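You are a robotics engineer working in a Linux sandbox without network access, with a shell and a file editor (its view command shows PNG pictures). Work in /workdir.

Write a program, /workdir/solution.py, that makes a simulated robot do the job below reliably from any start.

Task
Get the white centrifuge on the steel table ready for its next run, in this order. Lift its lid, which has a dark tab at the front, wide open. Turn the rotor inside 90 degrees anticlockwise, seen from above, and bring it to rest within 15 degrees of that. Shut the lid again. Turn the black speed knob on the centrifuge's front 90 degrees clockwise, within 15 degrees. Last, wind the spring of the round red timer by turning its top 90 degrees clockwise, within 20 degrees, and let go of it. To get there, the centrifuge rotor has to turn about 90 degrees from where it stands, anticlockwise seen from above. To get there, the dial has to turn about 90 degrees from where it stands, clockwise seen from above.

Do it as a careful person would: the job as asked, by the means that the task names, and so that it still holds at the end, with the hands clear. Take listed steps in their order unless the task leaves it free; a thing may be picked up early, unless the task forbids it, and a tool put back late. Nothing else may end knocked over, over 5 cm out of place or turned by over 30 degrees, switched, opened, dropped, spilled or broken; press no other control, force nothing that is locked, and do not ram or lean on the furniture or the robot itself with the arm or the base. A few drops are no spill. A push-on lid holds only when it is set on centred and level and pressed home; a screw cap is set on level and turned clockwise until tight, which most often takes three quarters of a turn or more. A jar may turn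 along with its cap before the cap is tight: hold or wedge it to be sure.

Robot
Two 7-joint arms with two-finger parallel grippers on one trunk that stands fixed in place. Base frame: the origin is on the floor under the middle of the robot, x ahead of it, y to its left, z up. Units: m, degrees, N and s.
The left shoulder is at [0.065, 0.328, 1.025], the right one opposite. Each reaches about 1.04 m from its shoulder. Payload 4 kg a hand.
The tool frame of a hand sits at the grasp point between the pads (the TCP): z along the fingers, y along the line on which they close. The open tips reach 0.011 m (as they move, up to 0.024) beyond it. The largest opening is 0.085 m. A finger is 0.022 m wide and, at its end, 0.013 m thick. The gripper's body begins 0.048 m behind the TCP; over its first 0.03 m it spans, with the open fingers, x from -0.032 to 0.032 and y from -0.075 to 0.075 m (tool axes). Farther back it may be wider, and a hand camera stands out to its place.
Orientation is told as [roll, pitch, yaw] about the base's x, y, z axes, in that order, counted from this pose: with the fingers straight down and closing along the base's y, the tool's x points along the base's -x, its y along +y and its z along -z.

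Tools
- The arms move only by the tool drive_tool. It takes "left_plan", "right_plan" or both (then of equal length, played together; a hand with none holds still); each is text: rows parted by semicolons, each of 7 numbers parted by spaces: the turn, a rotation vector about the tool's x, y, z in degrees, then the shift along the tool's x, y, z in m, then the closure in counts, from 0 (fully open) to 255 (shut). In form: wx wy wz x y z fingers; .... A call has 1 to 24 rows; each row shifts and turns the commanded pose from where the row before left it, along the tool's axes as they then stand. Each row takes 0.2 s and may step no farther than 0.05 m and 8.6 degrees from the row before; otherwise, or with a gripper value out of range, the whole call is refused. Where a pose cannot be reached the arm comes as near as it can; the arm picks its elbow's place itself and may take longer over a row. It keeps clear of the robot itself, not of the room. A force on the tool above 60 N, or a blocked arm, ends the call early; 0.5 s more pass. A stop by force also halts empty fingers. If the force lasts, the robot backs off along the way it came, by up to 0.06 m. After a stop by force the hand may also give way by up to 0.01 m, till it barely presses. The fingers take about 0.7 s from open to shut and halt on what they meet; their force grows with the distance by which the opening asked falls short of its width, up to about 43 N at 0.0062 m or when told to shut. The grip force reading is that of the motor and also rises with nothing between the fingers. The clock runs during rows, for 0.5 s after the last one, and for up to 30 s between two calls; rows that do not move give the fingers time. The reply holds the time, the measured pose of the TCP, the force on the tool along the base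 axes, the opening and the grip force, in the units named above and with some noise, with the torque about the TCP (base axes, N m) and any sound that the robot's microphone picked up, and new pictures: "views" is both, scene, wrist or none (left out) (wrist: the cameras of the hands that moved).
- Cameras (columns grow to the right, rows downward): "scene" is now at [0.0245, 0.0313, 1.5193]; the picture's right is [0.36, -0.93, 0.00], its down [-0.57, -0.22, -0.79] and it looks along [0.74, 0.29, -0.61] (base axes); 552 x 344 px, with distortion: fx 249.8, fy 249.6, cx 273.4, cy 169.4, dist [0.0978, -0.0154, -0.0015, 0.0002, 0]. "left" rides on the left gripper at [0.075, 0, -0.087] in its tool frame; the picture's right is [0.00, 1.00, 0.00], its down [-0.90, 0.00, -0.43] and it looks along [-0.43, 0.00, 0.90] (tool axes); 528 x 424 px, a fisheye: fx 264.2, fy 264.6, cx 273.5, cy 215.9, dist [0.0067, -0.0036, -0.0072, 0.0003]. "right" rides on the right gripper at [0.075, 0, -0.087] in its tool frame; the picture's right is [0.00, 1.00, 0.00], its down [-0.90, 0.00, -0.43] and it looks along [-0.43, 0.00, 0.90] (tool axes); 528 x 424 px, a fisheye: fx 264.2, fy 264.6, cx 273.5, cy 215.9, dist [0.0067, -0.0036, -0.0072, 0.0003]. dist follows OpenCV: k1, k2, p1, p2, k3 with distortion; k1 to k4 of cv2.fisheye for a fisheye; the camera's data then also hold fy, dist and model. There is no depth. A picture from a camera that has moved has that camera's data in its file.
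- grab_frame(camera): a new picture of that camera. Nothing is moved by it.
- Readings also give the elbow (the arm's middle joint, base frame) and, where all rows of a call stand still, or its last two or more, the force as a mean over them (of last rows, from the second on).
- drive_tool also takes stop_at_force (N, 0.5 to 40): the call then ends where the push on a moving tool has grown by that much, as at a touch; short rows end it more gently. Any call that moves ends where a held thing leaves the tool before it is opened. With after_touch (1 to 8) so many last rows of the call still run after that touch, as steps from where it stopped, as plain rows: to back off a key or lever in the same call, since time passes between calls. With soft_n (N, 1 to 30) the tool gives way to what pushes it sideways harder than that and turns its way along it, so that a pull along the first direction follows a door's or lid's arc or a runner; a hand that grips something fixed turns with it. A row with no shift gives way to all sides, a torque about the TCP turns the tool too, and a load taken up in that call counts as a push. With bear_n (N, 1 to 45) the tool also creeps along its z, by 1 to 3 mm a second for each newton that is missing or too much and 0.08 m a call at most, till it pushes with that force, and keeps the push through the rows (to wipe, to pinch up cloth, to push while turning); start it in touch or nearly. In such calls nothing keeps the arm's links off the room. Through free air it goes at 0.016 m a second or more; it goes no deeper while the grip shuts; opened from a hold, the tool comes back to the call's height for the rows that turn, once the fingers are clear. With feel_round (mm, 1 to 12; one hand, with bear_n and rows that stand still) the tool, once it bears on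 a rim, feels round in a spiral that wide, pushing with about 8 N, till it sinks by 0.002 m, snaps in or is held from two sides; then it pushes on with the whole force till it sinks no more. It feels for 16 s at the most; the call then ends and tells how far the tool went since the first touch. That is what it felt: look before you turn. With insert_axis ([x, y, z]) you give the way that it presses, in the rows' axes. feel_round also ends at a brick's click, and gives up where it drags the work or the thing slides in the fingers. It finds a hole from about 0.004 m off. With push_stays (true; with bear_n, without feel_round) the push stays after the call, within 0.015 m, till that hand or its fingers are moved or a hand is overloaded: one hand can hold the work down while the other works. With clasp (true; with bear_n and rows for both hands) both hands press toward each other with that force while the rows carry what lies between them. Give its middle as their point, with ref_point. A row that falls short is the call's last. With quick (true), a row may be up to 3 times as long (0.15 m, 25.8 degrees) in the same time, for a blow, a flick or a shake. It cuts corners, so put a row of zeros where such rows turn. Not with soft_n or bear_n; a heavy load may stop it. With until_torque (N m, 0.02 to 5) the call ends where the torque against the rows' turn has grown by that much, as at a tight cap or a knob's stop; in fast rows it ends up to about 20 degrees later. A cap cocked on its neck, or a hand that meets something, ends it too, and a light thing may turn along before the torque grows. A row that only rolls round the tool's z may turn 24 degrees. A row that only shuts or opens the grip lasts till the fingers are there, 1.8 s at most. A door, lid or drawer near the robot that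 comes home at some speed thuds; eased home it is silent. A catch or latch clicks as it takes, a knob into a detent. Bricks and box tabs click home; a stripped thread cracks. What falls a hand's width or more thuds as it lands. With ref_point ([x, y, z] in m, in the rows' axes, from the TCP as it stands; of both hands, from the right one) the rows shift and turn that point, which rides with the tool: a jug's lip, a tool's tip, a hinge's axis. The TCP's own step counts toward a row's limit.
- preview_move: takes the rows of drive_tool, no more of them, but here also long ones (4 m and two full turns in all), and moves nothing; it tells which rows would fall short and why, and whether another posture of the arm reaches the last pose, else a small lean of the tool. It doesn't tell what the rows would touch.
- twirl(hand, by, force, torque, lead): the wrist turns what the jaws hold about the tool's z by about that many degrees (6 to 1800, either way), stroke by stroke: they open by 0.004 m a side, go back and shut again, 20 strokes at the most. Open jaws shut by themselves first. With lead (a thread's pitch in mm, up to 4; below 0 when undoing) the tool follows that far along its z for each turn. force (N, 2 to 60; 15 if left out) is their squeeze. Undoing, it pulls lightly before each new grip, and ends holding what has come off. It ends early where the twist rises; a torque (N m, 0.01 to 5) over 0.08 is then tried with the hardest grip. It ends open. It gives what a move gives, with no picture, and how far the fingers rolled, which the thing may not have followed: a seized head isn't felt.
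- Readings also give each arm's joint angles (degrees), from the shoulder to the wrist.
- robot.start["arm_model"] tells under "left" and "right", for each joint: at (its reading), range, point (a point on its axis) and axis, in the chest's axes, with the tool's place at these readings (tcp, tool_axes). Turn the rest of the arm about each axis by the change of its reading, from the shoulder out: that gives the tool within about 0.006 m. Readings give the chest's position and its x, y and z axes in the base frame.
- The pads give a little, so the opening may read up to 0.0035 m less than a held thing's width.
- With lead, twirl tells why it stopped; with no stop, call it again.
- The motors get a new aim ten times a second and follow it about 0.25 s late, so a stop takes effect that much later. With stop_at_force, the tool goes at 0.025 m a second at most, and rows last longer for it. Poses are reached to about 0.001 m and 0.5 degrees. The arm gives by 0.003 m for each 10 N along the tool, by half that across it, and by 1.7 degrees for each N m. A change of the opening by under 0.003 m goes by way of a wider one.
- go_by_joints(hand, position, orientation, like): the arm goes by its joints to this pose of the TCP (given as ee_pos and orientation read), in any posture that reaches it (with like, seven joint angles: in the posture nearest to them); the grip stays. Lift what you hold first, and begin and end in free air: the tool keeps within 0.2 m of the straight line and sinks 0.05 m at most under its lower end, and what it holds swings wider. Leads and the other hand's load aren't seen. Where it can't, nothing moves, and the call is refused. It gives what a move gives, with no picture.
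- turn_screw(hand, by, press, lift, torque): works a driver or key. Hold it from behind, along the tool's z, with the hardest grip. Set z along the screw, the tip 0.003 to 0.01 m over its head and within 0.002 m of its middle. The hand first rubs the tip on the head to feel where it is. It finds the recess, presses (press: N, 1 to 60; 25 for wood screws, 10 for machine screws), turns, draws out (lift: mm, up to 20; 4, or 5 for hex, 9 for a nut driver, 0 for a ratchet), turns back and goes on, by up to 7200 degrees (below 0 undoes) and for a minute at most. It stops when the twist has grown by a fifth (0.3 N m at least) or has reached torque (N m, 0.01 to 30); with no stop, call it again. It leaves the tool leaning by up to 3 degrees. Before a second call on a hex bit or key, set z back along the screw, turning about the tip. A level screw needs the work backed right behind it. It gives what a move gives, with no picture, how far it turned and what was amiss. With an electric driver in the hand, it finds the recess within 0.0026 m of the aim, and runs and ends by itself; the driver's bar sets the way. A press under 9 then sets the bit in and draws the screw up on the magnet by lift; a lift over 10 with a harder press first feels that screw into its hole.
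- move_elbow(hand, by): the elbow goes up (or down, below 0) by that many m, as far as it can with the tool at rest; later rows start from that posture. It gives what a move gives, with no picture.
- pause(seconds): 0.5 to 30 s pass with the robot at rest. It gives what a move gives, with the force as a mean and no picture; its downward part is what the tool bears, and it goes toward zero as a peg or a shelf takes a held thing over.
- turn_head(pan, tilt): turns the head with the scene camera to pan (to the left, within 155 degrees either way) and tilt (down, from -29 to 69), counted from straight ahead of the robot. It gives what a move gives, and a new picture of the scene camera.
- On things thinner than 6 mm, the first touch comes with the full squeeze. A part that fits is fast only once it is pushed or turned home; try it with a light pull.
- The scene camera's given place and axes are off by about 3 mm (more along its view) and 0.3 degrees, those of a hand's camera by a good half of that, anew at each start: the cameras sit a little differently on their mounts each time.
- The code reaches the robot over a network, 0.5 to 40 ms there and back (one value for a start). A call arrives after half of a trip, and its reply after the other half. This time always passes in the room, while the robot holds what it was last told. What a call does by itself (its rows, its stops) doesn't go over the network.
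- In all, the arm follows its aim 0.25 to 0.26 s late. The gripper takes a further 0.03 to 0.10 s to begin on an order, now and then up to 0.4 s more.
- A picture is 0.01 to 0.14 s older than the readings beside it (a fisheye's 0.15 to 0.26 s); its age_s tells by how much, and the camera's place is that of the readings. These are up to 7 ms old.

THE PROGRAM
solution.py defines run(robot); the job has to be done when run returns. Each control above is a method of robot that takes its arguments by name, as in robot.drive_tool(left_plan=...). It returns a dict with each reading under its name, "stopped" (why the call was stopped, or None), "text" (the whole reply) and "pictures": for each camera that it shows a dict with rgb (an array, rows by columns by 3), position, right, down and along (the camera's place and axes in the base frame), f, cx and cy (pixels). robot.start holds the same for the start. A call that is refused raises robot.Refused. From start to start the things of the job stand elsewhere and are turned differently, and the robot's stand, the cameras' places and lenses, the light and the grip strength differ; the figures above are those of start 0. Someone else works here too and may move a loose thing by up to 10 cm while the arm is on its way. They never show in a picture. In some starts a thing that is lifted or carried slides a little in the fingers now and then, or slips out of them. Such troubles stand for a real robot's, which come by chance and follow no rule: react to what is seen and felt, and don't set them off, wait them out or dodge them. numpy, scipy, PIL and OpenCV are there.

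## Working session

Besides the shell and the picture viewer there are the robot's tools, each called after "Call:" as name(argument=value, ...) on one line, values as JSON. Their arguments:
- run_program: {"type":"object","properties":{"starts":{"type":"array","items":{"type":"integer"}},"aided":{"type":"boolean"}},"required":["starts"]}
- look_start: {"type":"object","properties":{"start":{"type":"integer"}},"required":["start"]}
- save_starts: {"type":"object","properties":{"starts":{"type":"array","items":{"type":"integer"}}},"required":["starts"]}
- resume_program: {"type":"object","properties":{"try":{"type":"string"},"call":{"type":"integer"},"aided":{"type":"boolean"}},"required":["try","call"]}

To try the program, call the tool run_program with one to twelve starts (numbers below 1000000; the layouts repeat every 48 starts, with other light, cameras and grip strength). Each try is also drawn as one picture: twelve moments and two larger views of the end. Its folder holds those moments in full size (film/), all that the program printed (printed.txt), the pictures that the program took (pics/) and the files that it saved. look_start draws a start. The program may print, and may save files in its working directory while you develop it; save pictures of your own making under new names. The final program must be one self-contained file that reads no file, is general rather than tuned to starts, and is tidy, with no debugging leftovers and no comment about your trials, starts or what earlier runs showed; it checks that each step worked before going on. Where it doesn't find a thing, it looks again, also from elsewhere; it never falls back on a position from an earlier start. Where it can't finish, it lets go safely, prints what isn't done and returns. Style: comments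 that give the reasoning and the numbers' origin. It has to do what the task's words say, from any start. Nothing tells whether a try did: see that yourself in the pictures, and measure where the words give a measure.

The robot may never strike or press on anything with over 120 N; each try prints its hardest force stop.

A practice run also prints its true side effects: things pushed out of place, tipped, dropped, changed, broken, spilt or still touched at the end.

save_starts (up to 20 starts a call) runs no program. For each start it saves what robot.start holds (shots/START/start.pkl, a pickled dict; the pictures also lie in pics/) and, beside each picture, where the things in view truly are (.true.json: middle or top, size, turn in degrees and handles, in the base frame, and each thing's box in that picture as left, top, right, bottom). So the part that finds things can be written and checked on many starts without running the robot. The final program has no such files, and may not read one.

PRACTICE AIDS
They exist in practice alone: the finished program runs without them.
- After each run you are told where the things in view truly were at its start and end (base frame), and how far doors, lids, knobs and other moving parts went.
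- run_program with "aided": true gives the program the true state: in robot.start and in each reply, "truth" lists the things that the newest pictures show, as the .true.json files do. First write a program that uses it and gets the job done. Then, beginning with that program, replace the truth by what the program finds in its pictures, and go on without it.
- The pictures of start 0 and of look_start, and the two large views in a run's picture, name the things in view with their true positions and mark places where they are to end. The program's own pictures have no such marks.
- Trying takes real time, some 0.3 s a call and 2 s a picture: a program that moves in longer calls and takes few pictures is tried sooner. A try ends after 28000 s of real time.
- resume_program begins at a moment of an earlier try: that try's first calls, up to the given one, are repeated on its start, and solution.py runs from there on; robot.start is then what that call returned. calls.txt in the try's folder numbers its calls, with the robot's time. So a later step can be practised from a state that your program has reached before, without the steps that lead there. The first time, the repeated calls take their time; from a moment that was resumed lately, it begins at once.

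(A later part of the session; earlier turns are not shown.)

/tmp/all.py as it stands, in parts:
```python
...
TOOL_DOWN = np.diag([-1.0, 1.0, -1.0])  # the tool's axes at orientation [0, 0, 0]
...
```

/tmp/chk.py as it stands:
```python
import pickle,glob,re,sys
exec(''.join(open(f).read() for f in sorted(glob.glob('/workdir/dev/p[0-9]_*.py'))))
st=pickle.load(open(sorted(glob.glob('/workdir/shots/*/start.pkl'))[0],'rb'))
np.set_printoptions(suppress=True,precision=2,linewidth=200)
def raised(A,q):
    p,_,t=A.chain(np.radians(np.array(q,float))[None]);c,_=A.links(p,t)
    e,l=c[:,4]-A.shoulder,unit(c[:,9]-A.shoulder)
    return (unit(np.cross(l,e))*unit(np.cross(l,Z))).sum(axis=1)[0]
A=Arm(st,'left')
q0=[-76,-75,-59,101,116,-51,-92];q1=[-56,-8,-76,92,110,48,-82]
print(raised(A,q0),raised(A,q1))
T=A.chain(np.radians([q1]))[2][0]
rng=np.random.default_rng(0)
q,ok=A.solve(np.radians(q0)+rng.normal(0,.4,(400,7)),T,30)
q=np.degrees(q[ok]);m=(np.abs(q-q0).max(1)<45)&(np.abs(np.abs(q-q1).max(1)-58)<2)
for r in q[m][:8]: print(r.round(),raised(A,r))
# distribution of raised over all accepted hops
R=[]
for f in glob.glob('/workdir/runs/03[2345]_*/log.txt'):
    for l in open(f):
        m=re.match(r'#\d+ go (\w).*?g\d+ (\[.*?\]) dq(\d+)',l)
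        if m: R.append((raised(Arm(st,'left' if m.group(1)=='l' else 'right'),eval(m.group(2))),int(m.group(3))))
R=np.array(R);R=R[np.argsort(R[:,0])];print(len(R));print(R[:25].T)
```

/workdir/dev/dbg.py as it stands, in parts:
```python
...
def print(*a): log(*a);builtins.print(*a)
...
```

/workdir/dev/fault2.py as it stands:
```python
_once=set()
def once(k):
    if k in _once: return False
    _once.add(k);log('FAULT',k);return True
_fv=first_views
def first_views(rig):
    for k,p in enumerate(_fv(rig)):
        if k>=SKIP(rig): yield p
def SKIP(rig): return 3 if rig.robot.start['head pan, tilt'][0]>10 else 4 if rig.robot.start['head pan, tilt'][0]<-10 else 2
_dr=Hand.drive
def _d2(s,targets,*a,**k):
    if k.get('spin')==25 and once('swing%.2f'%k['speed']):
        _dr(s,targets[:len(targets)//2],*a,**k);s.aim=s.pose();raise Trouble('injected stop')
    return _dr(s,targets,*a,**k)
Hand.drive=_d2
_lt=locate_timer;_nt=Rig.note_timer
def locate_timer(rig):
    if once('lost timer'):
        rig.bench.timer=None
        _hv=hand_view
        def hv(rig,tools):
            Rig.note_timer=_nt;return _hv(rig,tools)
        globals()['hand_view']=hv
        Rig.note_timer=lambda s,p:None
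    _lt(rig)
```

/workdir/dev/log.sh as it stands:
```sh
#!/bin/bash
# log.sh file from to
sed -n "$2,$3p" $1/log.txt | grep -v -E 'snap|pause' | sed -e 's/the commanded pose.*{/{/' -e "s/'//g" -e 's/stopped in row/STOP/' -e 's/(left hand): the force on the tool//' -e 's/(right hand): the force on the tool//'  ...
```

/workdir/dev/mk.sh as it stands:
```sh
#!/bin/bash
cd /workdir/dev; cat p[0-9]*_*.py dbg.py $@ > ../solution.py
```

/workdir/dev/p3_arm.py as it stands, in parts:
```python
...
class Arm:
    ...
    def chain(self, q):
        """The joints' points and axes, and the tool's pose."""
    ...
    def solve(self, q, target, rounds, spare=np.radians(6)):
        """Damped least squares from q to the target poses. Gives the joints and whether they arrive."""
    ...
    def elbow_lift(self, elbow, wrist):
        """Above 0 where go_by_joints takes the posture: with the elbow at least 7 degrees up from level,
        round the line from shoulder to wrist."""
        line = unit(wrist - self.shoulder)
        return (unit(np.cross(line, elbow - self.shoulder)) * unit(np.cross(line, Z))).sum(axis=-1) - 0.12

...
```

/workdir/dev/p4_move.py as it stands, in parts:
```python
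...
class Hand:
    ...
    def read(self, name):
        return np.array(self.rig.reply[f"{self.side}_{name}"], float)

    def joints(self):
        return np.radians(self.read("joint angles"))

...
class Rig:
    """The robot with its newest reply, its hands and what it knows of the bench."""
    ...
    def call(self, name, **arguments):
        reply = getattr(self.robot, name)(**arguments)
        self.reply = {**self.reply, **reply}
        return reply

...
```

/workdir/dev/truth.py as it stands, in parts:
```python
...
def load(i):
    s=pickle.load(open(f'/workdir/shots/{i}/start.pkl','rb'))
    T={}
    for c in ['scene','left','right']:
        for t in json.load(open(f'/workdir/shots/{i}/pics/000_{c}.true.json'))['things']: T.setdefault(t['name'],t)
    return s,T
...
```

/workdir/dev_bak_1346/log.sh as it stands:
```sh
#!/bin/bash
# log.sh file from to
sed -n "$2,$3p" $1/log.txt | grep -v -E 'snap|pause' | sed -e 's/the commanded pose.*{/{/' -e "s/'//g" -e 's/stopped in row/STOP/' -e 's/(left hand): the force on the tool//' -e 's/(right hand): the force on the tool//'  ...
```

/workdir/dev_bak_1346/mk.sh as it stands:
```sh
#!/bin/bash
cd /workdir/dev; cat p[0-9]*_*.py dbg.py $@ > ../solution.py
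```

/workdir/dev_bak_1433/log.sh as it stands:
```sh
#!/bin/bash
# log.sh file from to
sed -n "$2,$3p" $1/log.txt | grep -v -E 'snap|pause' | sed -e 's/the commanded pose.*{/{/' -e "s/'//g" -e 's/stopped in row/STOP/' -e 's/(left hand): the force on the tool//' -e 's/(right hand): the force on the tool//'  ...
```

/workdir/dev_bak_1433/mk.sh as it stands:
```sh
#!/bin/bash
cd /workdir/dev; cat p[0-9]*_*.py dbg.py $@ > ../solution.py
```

```bash
cd /workdir/dev && cut -c1-170 ../runs/038_start146/log.txt; ./mk.sh fault2.py; python3 - <<'E'
import pickle
for i in range(36):
    s=pickle.load(open(f'/workdir/shots/{i}/start.pkl','rb'));print(i,s['head pan, tilt'],end='; ')
E
```

```text
PLAN park left
#1 dr l t164 [ -13.9 -183.7  358.5] F [ 0.1 -0.1  0.2] M [ 0.01  0.01 -0.02] w85.3 g0 [-81, -70, -56, 98, 105, -38, -94]  
#2 go l t169 [-110.2  -49.   575.7] F [-0.7 -0.4  0.4] M [-0.04  0.01  0.01] w85.3 g0 [-61, -18, -72, 95, 99, 20, -85] dq40 
#3 go l t171 [-467.7  152.   541. ] F [-0.4 -0.5  0.4] M [0.03 0.01 0.04] w85.3 g0 [-68, -12, -53, 90, 66, 46, -94] dq1 
#4 go l t174 [-708.3   85.9  371.2] F [ 0.1 -0.3 -0.3] M [0.03 0.   0.  ] w85.3 g0 [-75, -5, -34, 86, 33, 72, -103] dq2 
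#5 go l t176 [-711.4  -37.1  279.8] F [ 0.1 -0.1  0.5] M [ 0.01 -0.01  0.01] w85.3 g0 [-86, 1, -18, 81, 0, 98, -112] dq0 
[ -86.    1.  -18.   81.    0.   98. -112.] [0.1797 0.6198 1.1798]
0 [21.2, 37.8]; 1 [-0.1, 37.3]; 2 [9.7, 33.7]; 3 [5.1, 27.0]; 4 [-23.2, 38.2]; 5 [-4.1, 31.9]; 6 [-1.4, 30.3]; 7 [-26.8, 30.4]; 8 [-3.5, 32.3]; 9 [-24.6, 29.0]; 10 [10.9, 35.1]; 11 [-47.2, 39.0]; 12 [-4.9, 26.4]; 13 [0.2, 32.0]; 14 [-27.0, 34.3]; 15 [-0.6, 27.7]; 16 [-26.1, 28.0]; 17 [9.9, 39.3]; 18 [8.5, 32.7]; 19 [36.4, 33.5]; 20 [19.8, 36.6]; 21 [1.5, 26.3]; 22 [-9.7, 44.2]; 23 [21.2, 34.9]; 24 [6.6, 30.9]; 25 [-26.9, 41.0]; 26 [-11.3, 29.1]; 27 [1.8, 38.4]; 28 [1.6, 29.3]; 29 [14.9, 34.8]; 30 [13.6, 39.4]; 31 [14.2, 34.7]; 32 [14.8, 35.6]; 33 [-40.0, 32.6]; 34 [4.3, 30.6]; 35 [12.7, 29.6]; 
```

```bash
cd /workdir/dev && cat e13.py; python3 - <<'E'
s=open('/tmp/chk.py').read().split('# distribution')[0]
s=s.replace("q0=[-76,-75,-59,101,116,-51,-92];q1=[-56,-8,-76,92,110,48,-82]","q0=[-81,-70,-56,98,105,-38,-94];q1=[-61,-18,-72,95,99,20,-85]").replace('-58)<2','-40)<1.5')
exec(s)
for q in ([-27,1,-14,94,-101,9,-66],[-16,18,-21,72,-85,52,-97]): print(raised(A,q))
E
```

```text
def run2(robot):
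    global RIG
    rig=RIG=Rig(robot);b=rig.bench=true_bench(robot.start)
    for plan in ("0 0 0 0 0 0.02 0; 0 0 20 0 0 -0.05 0","0 0 0 0 0 -0.1 0; 0 0 0 -0.5 0 0 0; 0 0 0 -0.4 0 0 0; 0 0 0 0.9 0 0 0","0 0 170 0 0 0 0;0 0 170 0 0 0 0;0 0 170 0 0 0 0","0 90 0 0 0 0 0;0 60 0 0 0 0 0"):
        r=robot.preview_move(left_plan=plan);print({k:v for k,v in r.items() if k!='truth'})
-0.2284481825465584 0.8567642547883602
[-84. -45. -54.  95.  83. -20. -96.] 0.2042152102495563
[-85. -45. -54.  95.  83. -20. -96.] 0.19775633208564136
[-84. -44. -55.  95.  83. -19. -95.] 0.21557940685383647
[-85. -45. -54.  95.  83. -20. -96.] 0.19413255079962705
[-85. -45. -54.  95.  83. -20. -96.] 0.1980342476246214
[-85. -45. -54.  95.  83. -21. -96.] 0.1840690553649082
[-84. -44. -54.  95.  83. -19. -95.] 0.2108333678593266
[-85. -45. -54.  95.  83. -21. -96.] 0.17877180298430484
0.9993209505460132
0.9835365901377274
```

```bash
cd /workdir/dev && cat > e16.py <<'E'
def run(robot):
    rig=Rig(robot);H=rig.hands[0];A=H.arm;rng=rig.rng
    def lift(q):
        p=A.chain(q)[0];return A.elbow_lift(p[:,3],p[:,5])+0.12,p[:,3,2]
    for q0 in ([-85,-45,-54,95,83,-20,-96],[-85,-45,-54,70,83,-50,-96],[-70,-20,-54,110,83,50,-96]):
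        T=A.chain(np.radians([q0]))[2][0]
        if T[2,3]<1.35: T[2,3]=1.35
        q,ok=A.solve(np.radians(q0)+rng.normal(0,.35,(600,7)),T,30);q=q[ok];q=q[np.abs(q-np.radians(q0)).max(1)<1.2]
        L,z=lift(q)
        for want in (0.45,0.35,0.3,0.26,0.22,0.18,0.1):
            i=np.argmin(np.abs(L-want))
            ang=Rotation.from_matrix(T[:3,:3]@TOOL_DOWN).as_euler('xyz',degrees=True)
            try: rig.call('go_by_joints',hand='left',position=T[:3,3].tolist(),orientation=ang.tolist(),like=np.degrees(q[i]).tolist())
            except robot.Refused as e: print('ref',e);continue
            print(T[:3,3].round(2),'want %.2f z %.2f'%(L[i],z[i]),'got %.2f z %.2f'%tuple(v[0] for v in lift(H.joints()[None])),np.degrees(q[i]).round(),np.degrees(H.joints()).round())
E
./mk.sh e16.py
```

```text
(no output)
```

Call:
run_program(starts=[11], aided=true)

```text
start 11: the program ran to its end; ended at 34 s after 21 calls; force stops 0; side effects: none; picture: runs/039_start11/film.png
truly, at the start (base frame, m): centrifuge lid middle [0.599, -0.4, 1.076], turned to -0.0 degrees (shut 0.0, open 100.0); centrifuge speed knob middle [0.451, -0.43, 0.932], turned to 0.0 degrees (shut 0.0, open 270.0); dial middle [0.428, -0.717, 0.948], turned to 0.0 degrees (shut 0.0, open 355.0); centrifuge power button middle [0.457, -0.484, 0.926], slid to -0.0 (shut 0.0, open 0.002); centrifuge middle [0.602, -0.4, 0.98], turned -90.0 degrees; lab timer middle [0.428, -0.717, 0.917], turned -134.0 degrees
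truly, at the end (base frame, m): centrifuge lid middle [0.599, -0.4, 1.076], turned to -0.0 degrees (shut 0.0, open 100.0); centrifuge speed knob middle [0.451, -0.43, 0.932], turned to 0.0 degrees (shut 0.0, open 270.0); dial middle [0.428, -0.717, 0.948], turned to 0.0 degrees (shut 0.0, open 355.0); centrifuge power button middle [0.457, -0.484, 0.926], slid to -0.0 (shut 0.0, open 0.002); centrifuge middle [0.602, -0.4, 0.98], turned -90.0 degrees; lab timer middle [0.428, -0.717, 0.917], turned -134.0 degrees
truly, parts that move: centrifuge lid turns from 0 (shut) to 100 (open) degrees: -0 at the start, -0 to -0 on the way, -0 at the end; centrifuge speed knob turns from 0 (shut) to 270 (open) degrees: 0 at the start, 0 to 0 on the way, 0 at the end; dial turns from 0 (shut) to 355 (open) degrees: 0 at the start, 0 to 0 on the way, 0 at the end; centrifuge power button slides from 0 (shut) to 2 (open) mm: -0 at the start, -0 to -0 on the way, -0 at the end
 -17. -73.  95. 100.  21. -85.]
[0.6  0.2  1.48] want 0.30 z 1.34 got 0.87 z 1.42 [-82. -42. -57.  95.  84. -14. -94.] [-61. -17. -73.  95. 100.  21. -85.]
[0.6  0.2  1.48] want 0.26 z 1.33 got 0.87 z 1.42 [-83. -43. -56.  95.  84. -16. -95.] [-61. -17. -73.  95. 100.  21. -85.]
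[0.6  0.2  1.48] want 0.22 z 1.32 got 0.87 z 1.42 [-84. -44. -55.  95.  83. -18. -95.] [-61. -17. -73.  95. 100.  21. -85.]
[0.6  0.2  1.48] want 0.18 z 1.32 got 0.87 z 1.42 [-85. -45. -54.  95.  83. -20. -96.] [-61. -17. -73.  95. 100.  21. -85.]
[0.6  0.2  1.48] want 0.10 z 1.30 got 0.87 z 1.42 [-88. -48. -52.  95.  82. -24. -98.] [-61. -17. -73.  95. 100.  21. -85.]
[ 0.54 -0.1   1.52] want 0.45 z 1.38 got 0.55 z 1.39 [-76. -32. -72.  70. 107. -31. -98.] [ -74.  -29.  -77.   70.  115.  -27. -101.]
[ 0.54 -0.1   1.52] want 0.35 z 1.37 got 0.33 z 1.36 [-77. -35. -68.  70. 100. -35. -96.] [-78. -36. -68.  70.  99. -36. -96.]
[ 0.54 -0.1   1.52] want 0.30 z 1.36 got 0.33 z 1.36 [-78. -37. -66.  70.  98. -37. -96.] [-78. -36. -68.  70.  99. -36. -96.]
[ 0.54 -0.1   1.52] want 0.26 z 1.35 got 0.31 z 1.36 [-79. -38. -65.  70.  96. -39. -96.] [-78. -36. -67.  70.  98. -36. -96.]
[ 0.54 -0.1   1.52] want 0.22 z 1.35 got 0.29 z 1.36 [-80. -39. -63.  70.  94. -40. -95.] [-78. -37. -66.  70.  97. -38. -96.]
[ 0.54 -0.1   1.52] want 0.18 z 1.34 got 0.29 z 1.36 [-81. -40. -62.  70.  92. -42. -95.] [-78. -37. -66.  70.  97. -38. -96.]
[ 0.54 -0.1   1.52] want 0.10 z 1.33 got 0.27 z 1.36 [-82. -42. -59.  70.  88. -45. -95.] [-79. -38. -65.  70.  96. -38. -96.]
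[0.41 0.58 1.39] want 0.46 z 1.35 got 0.45 z 1.35 [-97. -39. -53. 110.  53.  21. -75.] [-96. -39. -52. 110.  53.  21. -75.]
[0.41 0.58 1.39] want 0.37 z 1.34 got 0.36 z 1.33 [-100.  -42.  -51.  110.   41.   18.  -65.] [-100.  -42.  -51.  110.   40.   17.  -64.]
[0.41 0.58 1.39] want 0.37 z 1.34 got 0.36 z 1.34 [-100.  -42.  -51.  110.   41.   18.  -65.] [-100.  -42.  -51.  110.   40.   17.  -64.]
[0.41 0.58 1.39] want 0.37 z 1.34 got 0.36 z 1.34 [-100.  -42.  -51.  110.   41.   18.  -65.] [-100.  -42.  -51.  110.   40.   17.  -64.]
[0.41 0.58 1.39] want 0.37 z 1.34 got 0.36 z 1.34 [-100.  -42.  -51.  110.   41.   18.  -65.] [-100.  -42.  -51.  110.   40.   17.  -64.]
[0.41 0.58 1.39] want 0.37 z 1.34 got 0.36 z 1.34 [-100.  -42.  -51.  110.   41.   18.  -65.] [-100.  -42.  -51.  110.   40.   17.  -64.]
[0.41 0.58 1.39] want 0.37 z 1.34 got 0.36 z 1.34 [-100.  -42.  -51.  110.   41.   18.  -65.] [-100.  -42.  -51.  110.   40.   17.  -64.]
```

```bash
cd /workdir/dev && python3 - <<'E'
def sub(f,a,b):
    s=open(f).read();assert s.count(a)==1,(f,a,s.count(a));open(f,'w').write(s.replace(a,b))
sub('p3_arm.py','''        """Above 0 where go_by_joints takes the posture: with the elbow at least 7 degrees up from level,
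        round the line from shoulder to wrist."""''','''        """How far the elbow is swung up round the line from shoulder to wrist. Below 0, which is about
        level, go_by_joints does not take the posture but picks one of its own."""''')
E
./mk.sh fault2.py
```

```text
(no output)
```

Call:
run_program(starts=[192,197,199,205])

```text
start 192: the program ran to its end; ended at 533 s after 339 calls; force stops 0; side effects: none; picture: runs/040_start192/film.png
truly, at the start (base frame, m): centrifuge lid middle [0.671, 0.176, 1.076], turned to -0.0 degrees (shut 0.0, open 100.0); centrifuge speed knob middle [0.587, 0.05, 0.932], turned to 0.0 degrees (shut 0.0, open 270.0); dial middle [0.572, -0.039, 0.948], turned to 0.0 degrees (shut 0.0, open 355.0); centrifuge middle [0.673, 0.178, 0.98], turned -45.0 degrees; lab timer middle [0.572, -0.039, 0.917], turned 169.0 degrees
truly, at the end (base frame, m): centrifuge lid middle [0.671, 0.176, 1.076], turned to -0.0 degrees (shut 0.0, open 100.0); centrifuge speed knob middle [0.587, 0.05, 0.932], turned to 90.3 degrees (shut 0.0, open 270.0); dial middle [0.569, -0.039, 0.948], turned to 87.3 degrees (shut 0.0, open 355.0); lab timer middle [0.569, -0.039, 0.917], turned 169.0 degrees
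truly, parts that move: centrifuge lid turns from 0 (shut) to 100 (open) degrees: -0 at the start, -0 to 100 on the way, -0 at the end; centrifuge speed knob turns from 0 (shut) to 270 (open) degrees: 0 at the start, 0 to 91.6 on the way, 90.3 at the end; dial turns from 0 (shut) to 355 (open) degrees: 0 at the start, 0 to 89.2 on the way, 87.3 at the end; centrifuge power button slides from 0 (shut) to 2 (open) mm: -0 at the start, -0 to -0 on the way, -0 at the end; centrifuge rotor turns from 0 (shut) to 180 (open) degrees: 0 at the start, 0 to 90.3 on the way, 90.3 at the end; lab balance side door slides from 0 (shut) to 108 (open) mm: 0 at the start, 0 to 0 on the way, 0 at the end; lab balance tare button slides from 0 (shut) to 2 (open) mm: -0 at the start, -0 to -0 on the way, -0 at the end
While opening the lid: injected stop
While shutting the lid: injected stop
While shutting the lid: the left arm fell short
Done: rotor 90 degrees anticlockwise, speed knob 89 and timer 93 degrees clockwise, lid shut.

start 197: the program ran to its end; ended at 459 s after 302 calls; force stops 0; side effects: none; picture: runs/040_start197/film.png
truly, at the start (base frame, m): centrifuge lid middle [0.707, 0.07, 1.076], turned to -0.0 degrees (shut 0.0, open 100.0); centrifuge speed knob middle [0.623, -0.056, 0.932], turned to 0.0 degrees (shut 0.0, open 270.0); dial middle [0.854, -0.253, 0.948], turned to 0.0 degrees (shut 0.0, open 355.0)
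truly, at the end (base frame, m): centrifuge lid middle [0.707, 0.07, 1.076], turned to -0.0 degrees (shut 0.0, open 100.0); centrifuge speed knob middle [0.623, -0.056, 0.932], turned to 90.2 degrees (shut 0.0, open 270.0); dial middle [0.855, -0.251, 0.948], turned to 84.8 degrees (shut 0.0, open 355.0)
truly, parts that move: centrifuge lid turns from 0 (shut) to 100 (open) degrees: -0 at the start, -0 to 100 on the way, -0 at the end; centrifuge speed knob turns from 0 (shut) to 270 (open) degrees: 0 at the start, 0 to 90.2 on the way, 90.2 at the end; dial turns from 0 (shut) to 355 (open) degrees: 0 at the start, 0 to 87.1 on the way, 84.8 at the end; centrifuge power button slides from 0 (shut) to 2 (open) mm: -0 at the start, -0 to -0 on the way, -0 at the end; centrifuge rotor turns from 0 (shut) to 180 (open) degrees: 0 at the start, 0 to 94.8 on the way, 94.8 at the end; lab balance tare button slides from 0 (shut) to 2 (open) mm: -0 at the start, -0 to -0 on the way, -0 at the end; lab balance side door slides from 0 (shut) to 108 (open) mm: 0 at the start, 0 to 0 on the way, 0 at the end
While opening the lid: injected stop
While shutting the lid: injected stop
Done: rotor 95 degrees anticlockwise, speed knob 91 and timer 93 degrees clockwise, lid shut.

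start 199: the program ran to its end; ended at 414 s after 284 calls; force stops 0; side effects: none; picture: runs/040_start199/film.png
truly, at the start (base frame, m): centrifuge lid middle [0.599, -0.4, 1.076], turned to -0.0 degrees (shut 0.0, open 100.0); centrifuge speed knob middle [0.451, -0.43, 0.932], turned to 0.0 degrees (shut 0.0, open 270.0); dial middle [0.579, -0.656, 0.948], turned to 0.0 degrees (shut 0.0, open 355.0); centrifuge power button middle [0.457, -0.484, 0.926], slid to -0.0 (shut 0.0, open 0.002); centrifuge middle [0.602, -0.4, 0.98], turned -90.0 degrees; lab timer middle [0.579, -0.656, 0.917], turned 55.0 degrees
truly, at the end (base frame, m): centrifuge lid middle [0.599, -0.4, 1.076], turned to -0.0 degrees (shut 0.0, open 100.0); centrifuge speed knob middle [0.451, -0.43, 0.932], turned to 89.6 degrees (shut 0.0, open 270.0); dial middle [0.586, -0.661, 0.948], turned to 87.7 degrees (shut 0.0, open 355.0); centrifuge power button middle [0.457, -0.484, 0.926], slid to -0.0 (shut 0.0, open 0.002); centrifuge middle [0.602, -0.4, 0.98], turned -90.0 degrees; lab timer middle [0.586, -0.661, 0.917], turned 52.0 degrees
truly, parts that move: centrifuge lid turns from 0 (shut) to 100 (open) degrees: -0 at the start, -0 to 100 on the way, -0 at the end; centrifuge speed knob turns from 0 (shut) to 270 (open) degrees: 0 at the start, 0 to 89.6 on the way, 89.6 at the end; dial turns from 0 (shut) to 355 (open) degrees: 0 at the start, 0 to 90.1 on the way, 87.7 at the end; centrifuge power button slides from 0 (shut) to 2 (open) mm: -0 at the start, -0 to -0 on the way, -0 at the end; centrifuge rotor turns from 0 (shut) to 180 (open) degrees: -0 at the start, -0.1 to 89.9 on the way, 89.9 at the end; lab balance tare button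 slides from 0 (shut) to 2 (open) mm: -0 at the start, -0 to -0 on the way, -0 at the end; lab balance side door slides from 0 (shut) to 108 (open) mm: 0 at the start, 0 to 0 on the way, 0 at the end
While opening the lid: injected stop
While shutting the lid: injected stop
Done: rotor 90 degrees anticlockwise, speed knob 88 and timer 95 degrees clockwise, lid shut.

start 205: the program ran to its end; ended at 410 s after 271 calls; force stops 0; side effects: none; picture: runs/040_start205/film.png
truly, at the start (base frame, m): centrifuge lid middle [0.742, 0.176, 1.076], turned to -0.0 degrees (shut 0.0, open 100.0); centrifuge speed knob middle [0.658, 0.05, 0.932], turned to 0.0 degrees (shut 0.0, open 270.0); dial middle [0.787, -0.148, 0.948], turned to 0.0 degrees (shut 0.0, open 355.0); centrifuge middle [0.744, 0.178, 0.98], turned -45.0 degrees
truly, at the end (base frame, m): centrifuge lid middle [0.742, 0.176, 1.076], turned to -0.0 degrees (shut 0.0, open 100.0); centrifuge speed knob middle [0.658, 0.05, 0.932], turned to 90.6 degrees (shut 0.0, open 270.0); dial middle [0.79, -0.15, 0.948], turned to 86.6 degrees (shut 0.0, open 355.0)
truly, parts that move: centrifuge lid turns from 0 (shut) to 100 (open) degrees: -0 at the start, -0 to 100 on the way, -0 at the end; centrifuge speed knob turns from 0 (shut) to 270 (open) degrees: 0 at the start, 0 to 90.9 on the way, 90.6 at the end; dial turns from 0 (shut) to 355 (open) degrees: 0 at the start, 0 to 88 on the way, 86.6 at the end; centrifuge power button slides from 0 (shut) to 2 (open) mm: -0 at the start, -0 to -0 on the way, -0 at the end; centrifuge rotor turns from 0 (shut) to 180 (open) degrees: -0 at the start, -0 to 90.9 on the way, 90.9 at the end; lab balance tare button slides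 from 0 (shut) to 2 (open) mm: -0 at the start, -0 to -0 on the way, -0 at the end
While opening the lid: injected stop
While shutting the lid: injected stop
Done: rotor 91 degrees anticlockwise, speed knob 89 and timer 94 degrees clockwise, lid shut.
```

```bash
cd /workdir/dev && python3 sum.py 040; a=$(grep -n "FAULT swing0.07" ../runs/040_start192/log.txt | head -1 | cut -d: -f1); ./log.sh ../runs/040_start192 $((a-5)) $((a+62)) 170
```

```text
192
     1N tabL 2N view of the tableR 1N rotorL(22,160,1) 6N 22/20,23/22,16/16,16/17,16/16 edgeL 16N knobR(62,24,-1) 5N 30/29,30/28,32/29 timerR(45,280,1) 11N 31/31,32/30,16/15,17/15
    FAULT swing0.09
    #41 dr l t69 [   0.1 -172.   157.6] F [-0.4  0.4 -0.5] M [ 0.    0.01 -0.02] w20.2 g0 [72, 43, 25, 78, -131, -79, 65]  heard: thud 
    While opening the lid: injected stop
    dq13
    FAULT swing0.07
    While shutting the lid: injected stop
    #186 dr l t288 [ -10.8 -146.9  283. ] F  .. as far as the arm can: row 14 (row 14: the arm would meet the robot's body; short by 0.012 m and 1.0 degrees) 
    While shutting the lid: the left arm fell short
    FAULT lost timer
197
     1N tabR 3N view of the tableR 1N rotorL(22,180,-1) 4N 22/22,23/23,23/25,20/24 edgeL 2N knobR(47,-8,-1) 4N 30/32,30/30,29/31 timerR(45,200,1) 10N 31/31,31/30,16/16,16/15
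    FAULT swing0.09
    While opening the lid: injected stop
    FAULT swing0.07
    While shutting the lid: injected stop
    FAULT lost timer
199
     1N tabR 3N view of the tableR 1N rotorR(12,200,-1) 6N 22/22,23/23,22/22,22/22 edgeR 2N knobR(58,-16,-1) 6N 30/31,29/29,30/27 timerR(38,200,1) 11N 31/31,32/32,31/33
    FAULT swing0.09
    #55 dr r t76 [   0.3 -168.5  162. ] F [0. 0. 0.] M [0.01 0.01 0.  ] w20.1 g0 [-98, 35, -118, 118, 48, 56, -37]  heard: thud 
    While opening the lid: injected stop
    REFUSED go_by_joints it found no way there; nothing moved
    FAULT swing0.07
    While shutting the lid: injected stop
    dq14
    FAULT lost timer
205
     1N tabL 3N view of the tableL 1N rotorL(22,200,-1) 5N 22/23,23/23,22/22,22/22 edgeL 3N view of the tableR 1N knobL(47,8,-1) 5N 30/32,30/28,31/28 timerR(45,180,1) 10N 32/32,31/31,31/31
    FAULT swing0.09
    #42 dr l t70 [   0.1 -174.4  158.4] F [-0.1 -0.1  1. ] M [-0.04 -0.01  0.02] w20.4 g0 [70, 50, 37, 67, 40, 73, -103]  heard: thud 
    While opening the lid: injected stop
    FAULT swing0.07
    While shutting the lid: injected stop
    FAULT lost timer
follow [-4.6 -3.5 -1. ] -0.26 0.03
#154 dr l t226 [-134.   164.5  416.8] F [-0.5 -0.2 -0.6] M [ 0.01 -0.   -0.03] w65.7 g0 [-5, 6, 16, 96, -88, 32, -89]  
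#155 dr l t228 [-101.4  187.6  408. ] F [ 0.6 -0.1 -0.5] M [-0.01 -0.04 -0.01] w65.7 g0 [-4, 11, 15, 91, -90, 30, -88]  
FAULT swing0.07
#156 dr l t233 [-93.6 -27.9 395.6] F [-0.4 -0.5 -0.6] M [-0.02  0.01 -0.03] w66.0 g0 [-54, -17, -57, 112, -121, 2, -20]  
#157 dr l t239 [-107.3   85.6  408.7] F [-0.6  0.3  0.3] M [-0.03  0.01 -0.01] w66.0 g1 [9, -1, 16, 104, -91, 18, -58]  
#158 dr l t243 [-103.2  190.   409.2] F [1.1 0.2 0.7] M [-0.   -0.01 -0.01] w65.5 g0 [1, 12, 22, 91, -90, 31, -88]  
While shutting the lid: injected stop
#159 dr l t245 [-151.2  155.8  420.6] F [0.1 0.6 0.1] M [-0.01 -0.03 -0.02] w65.5 g0 [0, 4, 22, 97, -86, 33, -89]  
#160 turn_head {pan: 7.905678356668637, tilt: 33.713157039492714} 
follow [-6.1 -6.2  0.8] -0.28 0.03
#165 go r t251 [ 297.7 -683.6  279.8] F [-0.5  0.8  0. ] M [-0.04 -0.01  0.03] w84.8 g0 [4, 6, 46, 79, -13, 92, 127] dq6 
#166 go r t253 [ 240.5 -427.5  273.3] F [ 0.4 -0.   0.9] M [0.02 0.01 0.01] w84.8 g0 [23, 14, 42, 74, -29, 85, 99] dq3 
#167 go r t255 [  47.8 -226.8  266.8] F [ 0.2 -0.5 -0.3] M [-0.02  0.01  0.  ] w84.8 g0 [39, 22, 34, 70, -45, 79, 71] dq3 
#168 preview every row is in reach
#169 dr r t256 [  48.1 -227.1  266.9] F [-0.4 -0.6  0.1] M [-0.04  0.01 -0.03] w84.8 g0 [39, 22, 34, 70, -45, 79, 71]  
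PLAN a view of the table right [array([-0.29,  0.5 , -0.82]), array([-0.29,  0.5 , -0.82])] 15 options 0.2s cost 0.0
#170 dr r t256 [  48.2 -227.   266.9] F [-0.4  0.4  0.4] M [0.   0.01 0.01] w84.8 g0 [39, 22, 34, 70, -45, 79, 71]  
PLAN park right
#173 go r t266 [ 233.7 -425.9  279.3] F [ 0.2 -0.1  0. ] M [-0.04 -0.02 -0.02] w84.8 g0 [26, 13, 43, 74, -28, 85, 98] dq3 
#174 go r t268 [ 293.1 -681.2  287.8] F [ 0.1 -0.2  0.3] M [ 0.02 -0.02 -0.01] w84.8 g0 [18, 5, 59, 79, -13, 92, 127] dq0 
#175 go r t270 [ 213.3 -913.8  280. ] F [1.2 0.3 0.5] M [-0.01  0.04  0.01] w84.8 g0 [7, -4, 71, 83, 3, 98, 155] dq1 
#176 go l t271 [-175.   138.7  426.9] F [ 0.2  0.5 -0.3] M [ 0.01 -0.01  0.03] w65.5 g0 [-1, 0, 23, 100, -84, 34, -91] dq0 
#177 preview every row is in reach
#178 dr l t272 [-174.6  138.6  427.1] F [ 0.2 -0.2  0.4] M [0.   0.04 0.  ] w65.5 g0 [-1, 0, 23, 100, -84, 34, -91]  
PLAN the lids edge left [array([ 0.81,  0.55, -0.21]), array([ 0.56,  0.81, -0.17])] 540 options 2.4s cost 0.2
#179 dr l t273 [-174.6  138.6  427. ] F [0.1 0.3 0.3] M [-0.   -0.01 -0.01] w65.5 g0 [-1, 0, 23, 100, -84, 34, -91]  
follow [-4.4 -3.4 -1.1] -0.31 0.03
#183 dr l t275 [-132.7  166.   416.3] F [ 0.5 -0.2  0. ] M [ 0.05  0.01 -0.02] w65.5 g0 [0, 6, 22, 95, -88, 32, -89]  
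#184 dr l t278 [-100.4  187.6  408.8] F [ 0.6 -0.4 -0.2] M [ 0.01 -0.01 -0.01] w65.5 g0 [0, 12, 21, 91, -90, 31, -88]  
#185 dr l t283 [-65.4 -53.8 381. ] F [-0.6 -1.8 -1.1] M [-0.02  0.04  0.  ] w66.1 g0 [-66, -24, -70, 111, -132, 0, -12]  
#186 dr l t288 [ -10.8 -146.9  283. ] F [ 0.2 -0.2 -0.8] M [-0.01 -0.01 -0.03] w66.1 g1 [-74, -36, -101, 110, -102, -24, -42]  left hand out of reach, approached as far a
#187 dr l t293 [-29.3 -91.2 370.1] F [  7.6 -12.2   7.3] M [-0.47 -0.37 -0.16] w66.1 g1 [-68, -16, -91, 108, -90, -21, -48]  
#188 dr l t299 [-119.2   15.9  408.1] F [ 0.2 -1.2  0.3] M [-0.03  0.   -0.06] w73.0 g3 [5, -9, -2, 112, -58, -1, -79]  
#189 dr l t304 [-102.3  143.8  414.7] F [-0.5  0.4  0.3] M [0.   0.01 0.01] w65.4 g0 [101, -17, 99, 98, -56, 6, -95]  
#190 dr l t306 [-99.8 188.  410.5] F [ 0.3 -0.8  0.1] M [-0.01  0.01 -0.03] w65.4 g0 [112, -20, 113, 92, -57, 10, -103]  
While shutting the lid: the left arm fell short
#191 dr l t308 [-149.4  155.6  421.9] F [-0.1 -0.8 -0.4] M [-0.01 -0.04  0.01] w65.4 g0 [88, -15, 94, 98, -64, 15, -99]  
#192 turn_head {pan: 7.905678356668637, tilt: 33.713157039492714} 
follow [-6.1 -6.   0.6] -0.10 0.03
#197 go r t314 [ 255.6 -543.1  254.9] F [0.1 0.1 0.7] M [-0.01  0.01  0.  ] w84.8 g0 [19, 8, 52, 86, -30, 86, 124] dq4 
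#198 go r t317 [  60.6 -248.8  244.7] F [-0.1  0.1 -0.1] M [ 0.04 -0.01 -0.02] w84.8 g0 [37, 19, 40, 90, -64, 73, 94] dq2 
#199 preview every row is in reach
#200 dr r t317 [  61.1 -249.   245. ] F [ 0.1  0.1 -0.1] M [ 0.04 -0.01  0.02] w84.8 g0 [37, 19, 40, 90, -64, 73, 95]  
PLAN a view of the table right [array([-0.38,  0.66, -0.64]), array([-0.38,  0.66, -0.64])] 15 options 0.1s cost 0.0
#201 dr r t318 [  61.1 -249.   245. ] F [ 0.6 -0.2 -0.3] M [ 0.01  0.03 -0.04] w84.8 g0 [37, 19, 40, 90, -64, 73, 95]  
PLAN park right
#204 go r t328 [ 255.6 -544.2  256.1] F [0.1 0.4 0.5] M [ 0.01  0.01 -0.02] w84.8 g0 [18, 7, 50, 86, -29, 85, 123] dq5 
#205 go r t331 [ 213.5 -914.1  280.1] F [ 0.1 -0.1  0. ] M [0.02 0.02 0.  ] w84.8 g0 [8, -4, 72, 83, 4, 98, 154] dq0 
#206 go l t333 [-172.7  129.3  459. ] F [-0.3 -0.6  0.1] M [-0.01 -0.01  0.  ] w65.4 g0 [54, -8, 68, 99, -70, 24, -98] dq3 
#207 go l t336 [-175.7  139.4  427. ] F [-0.2 -0.5 -0.4] M [ 0.03 -0.    0.01] w65.4 g0 [23, -1, 47, 100, -83, 34, -91] dq9 
```

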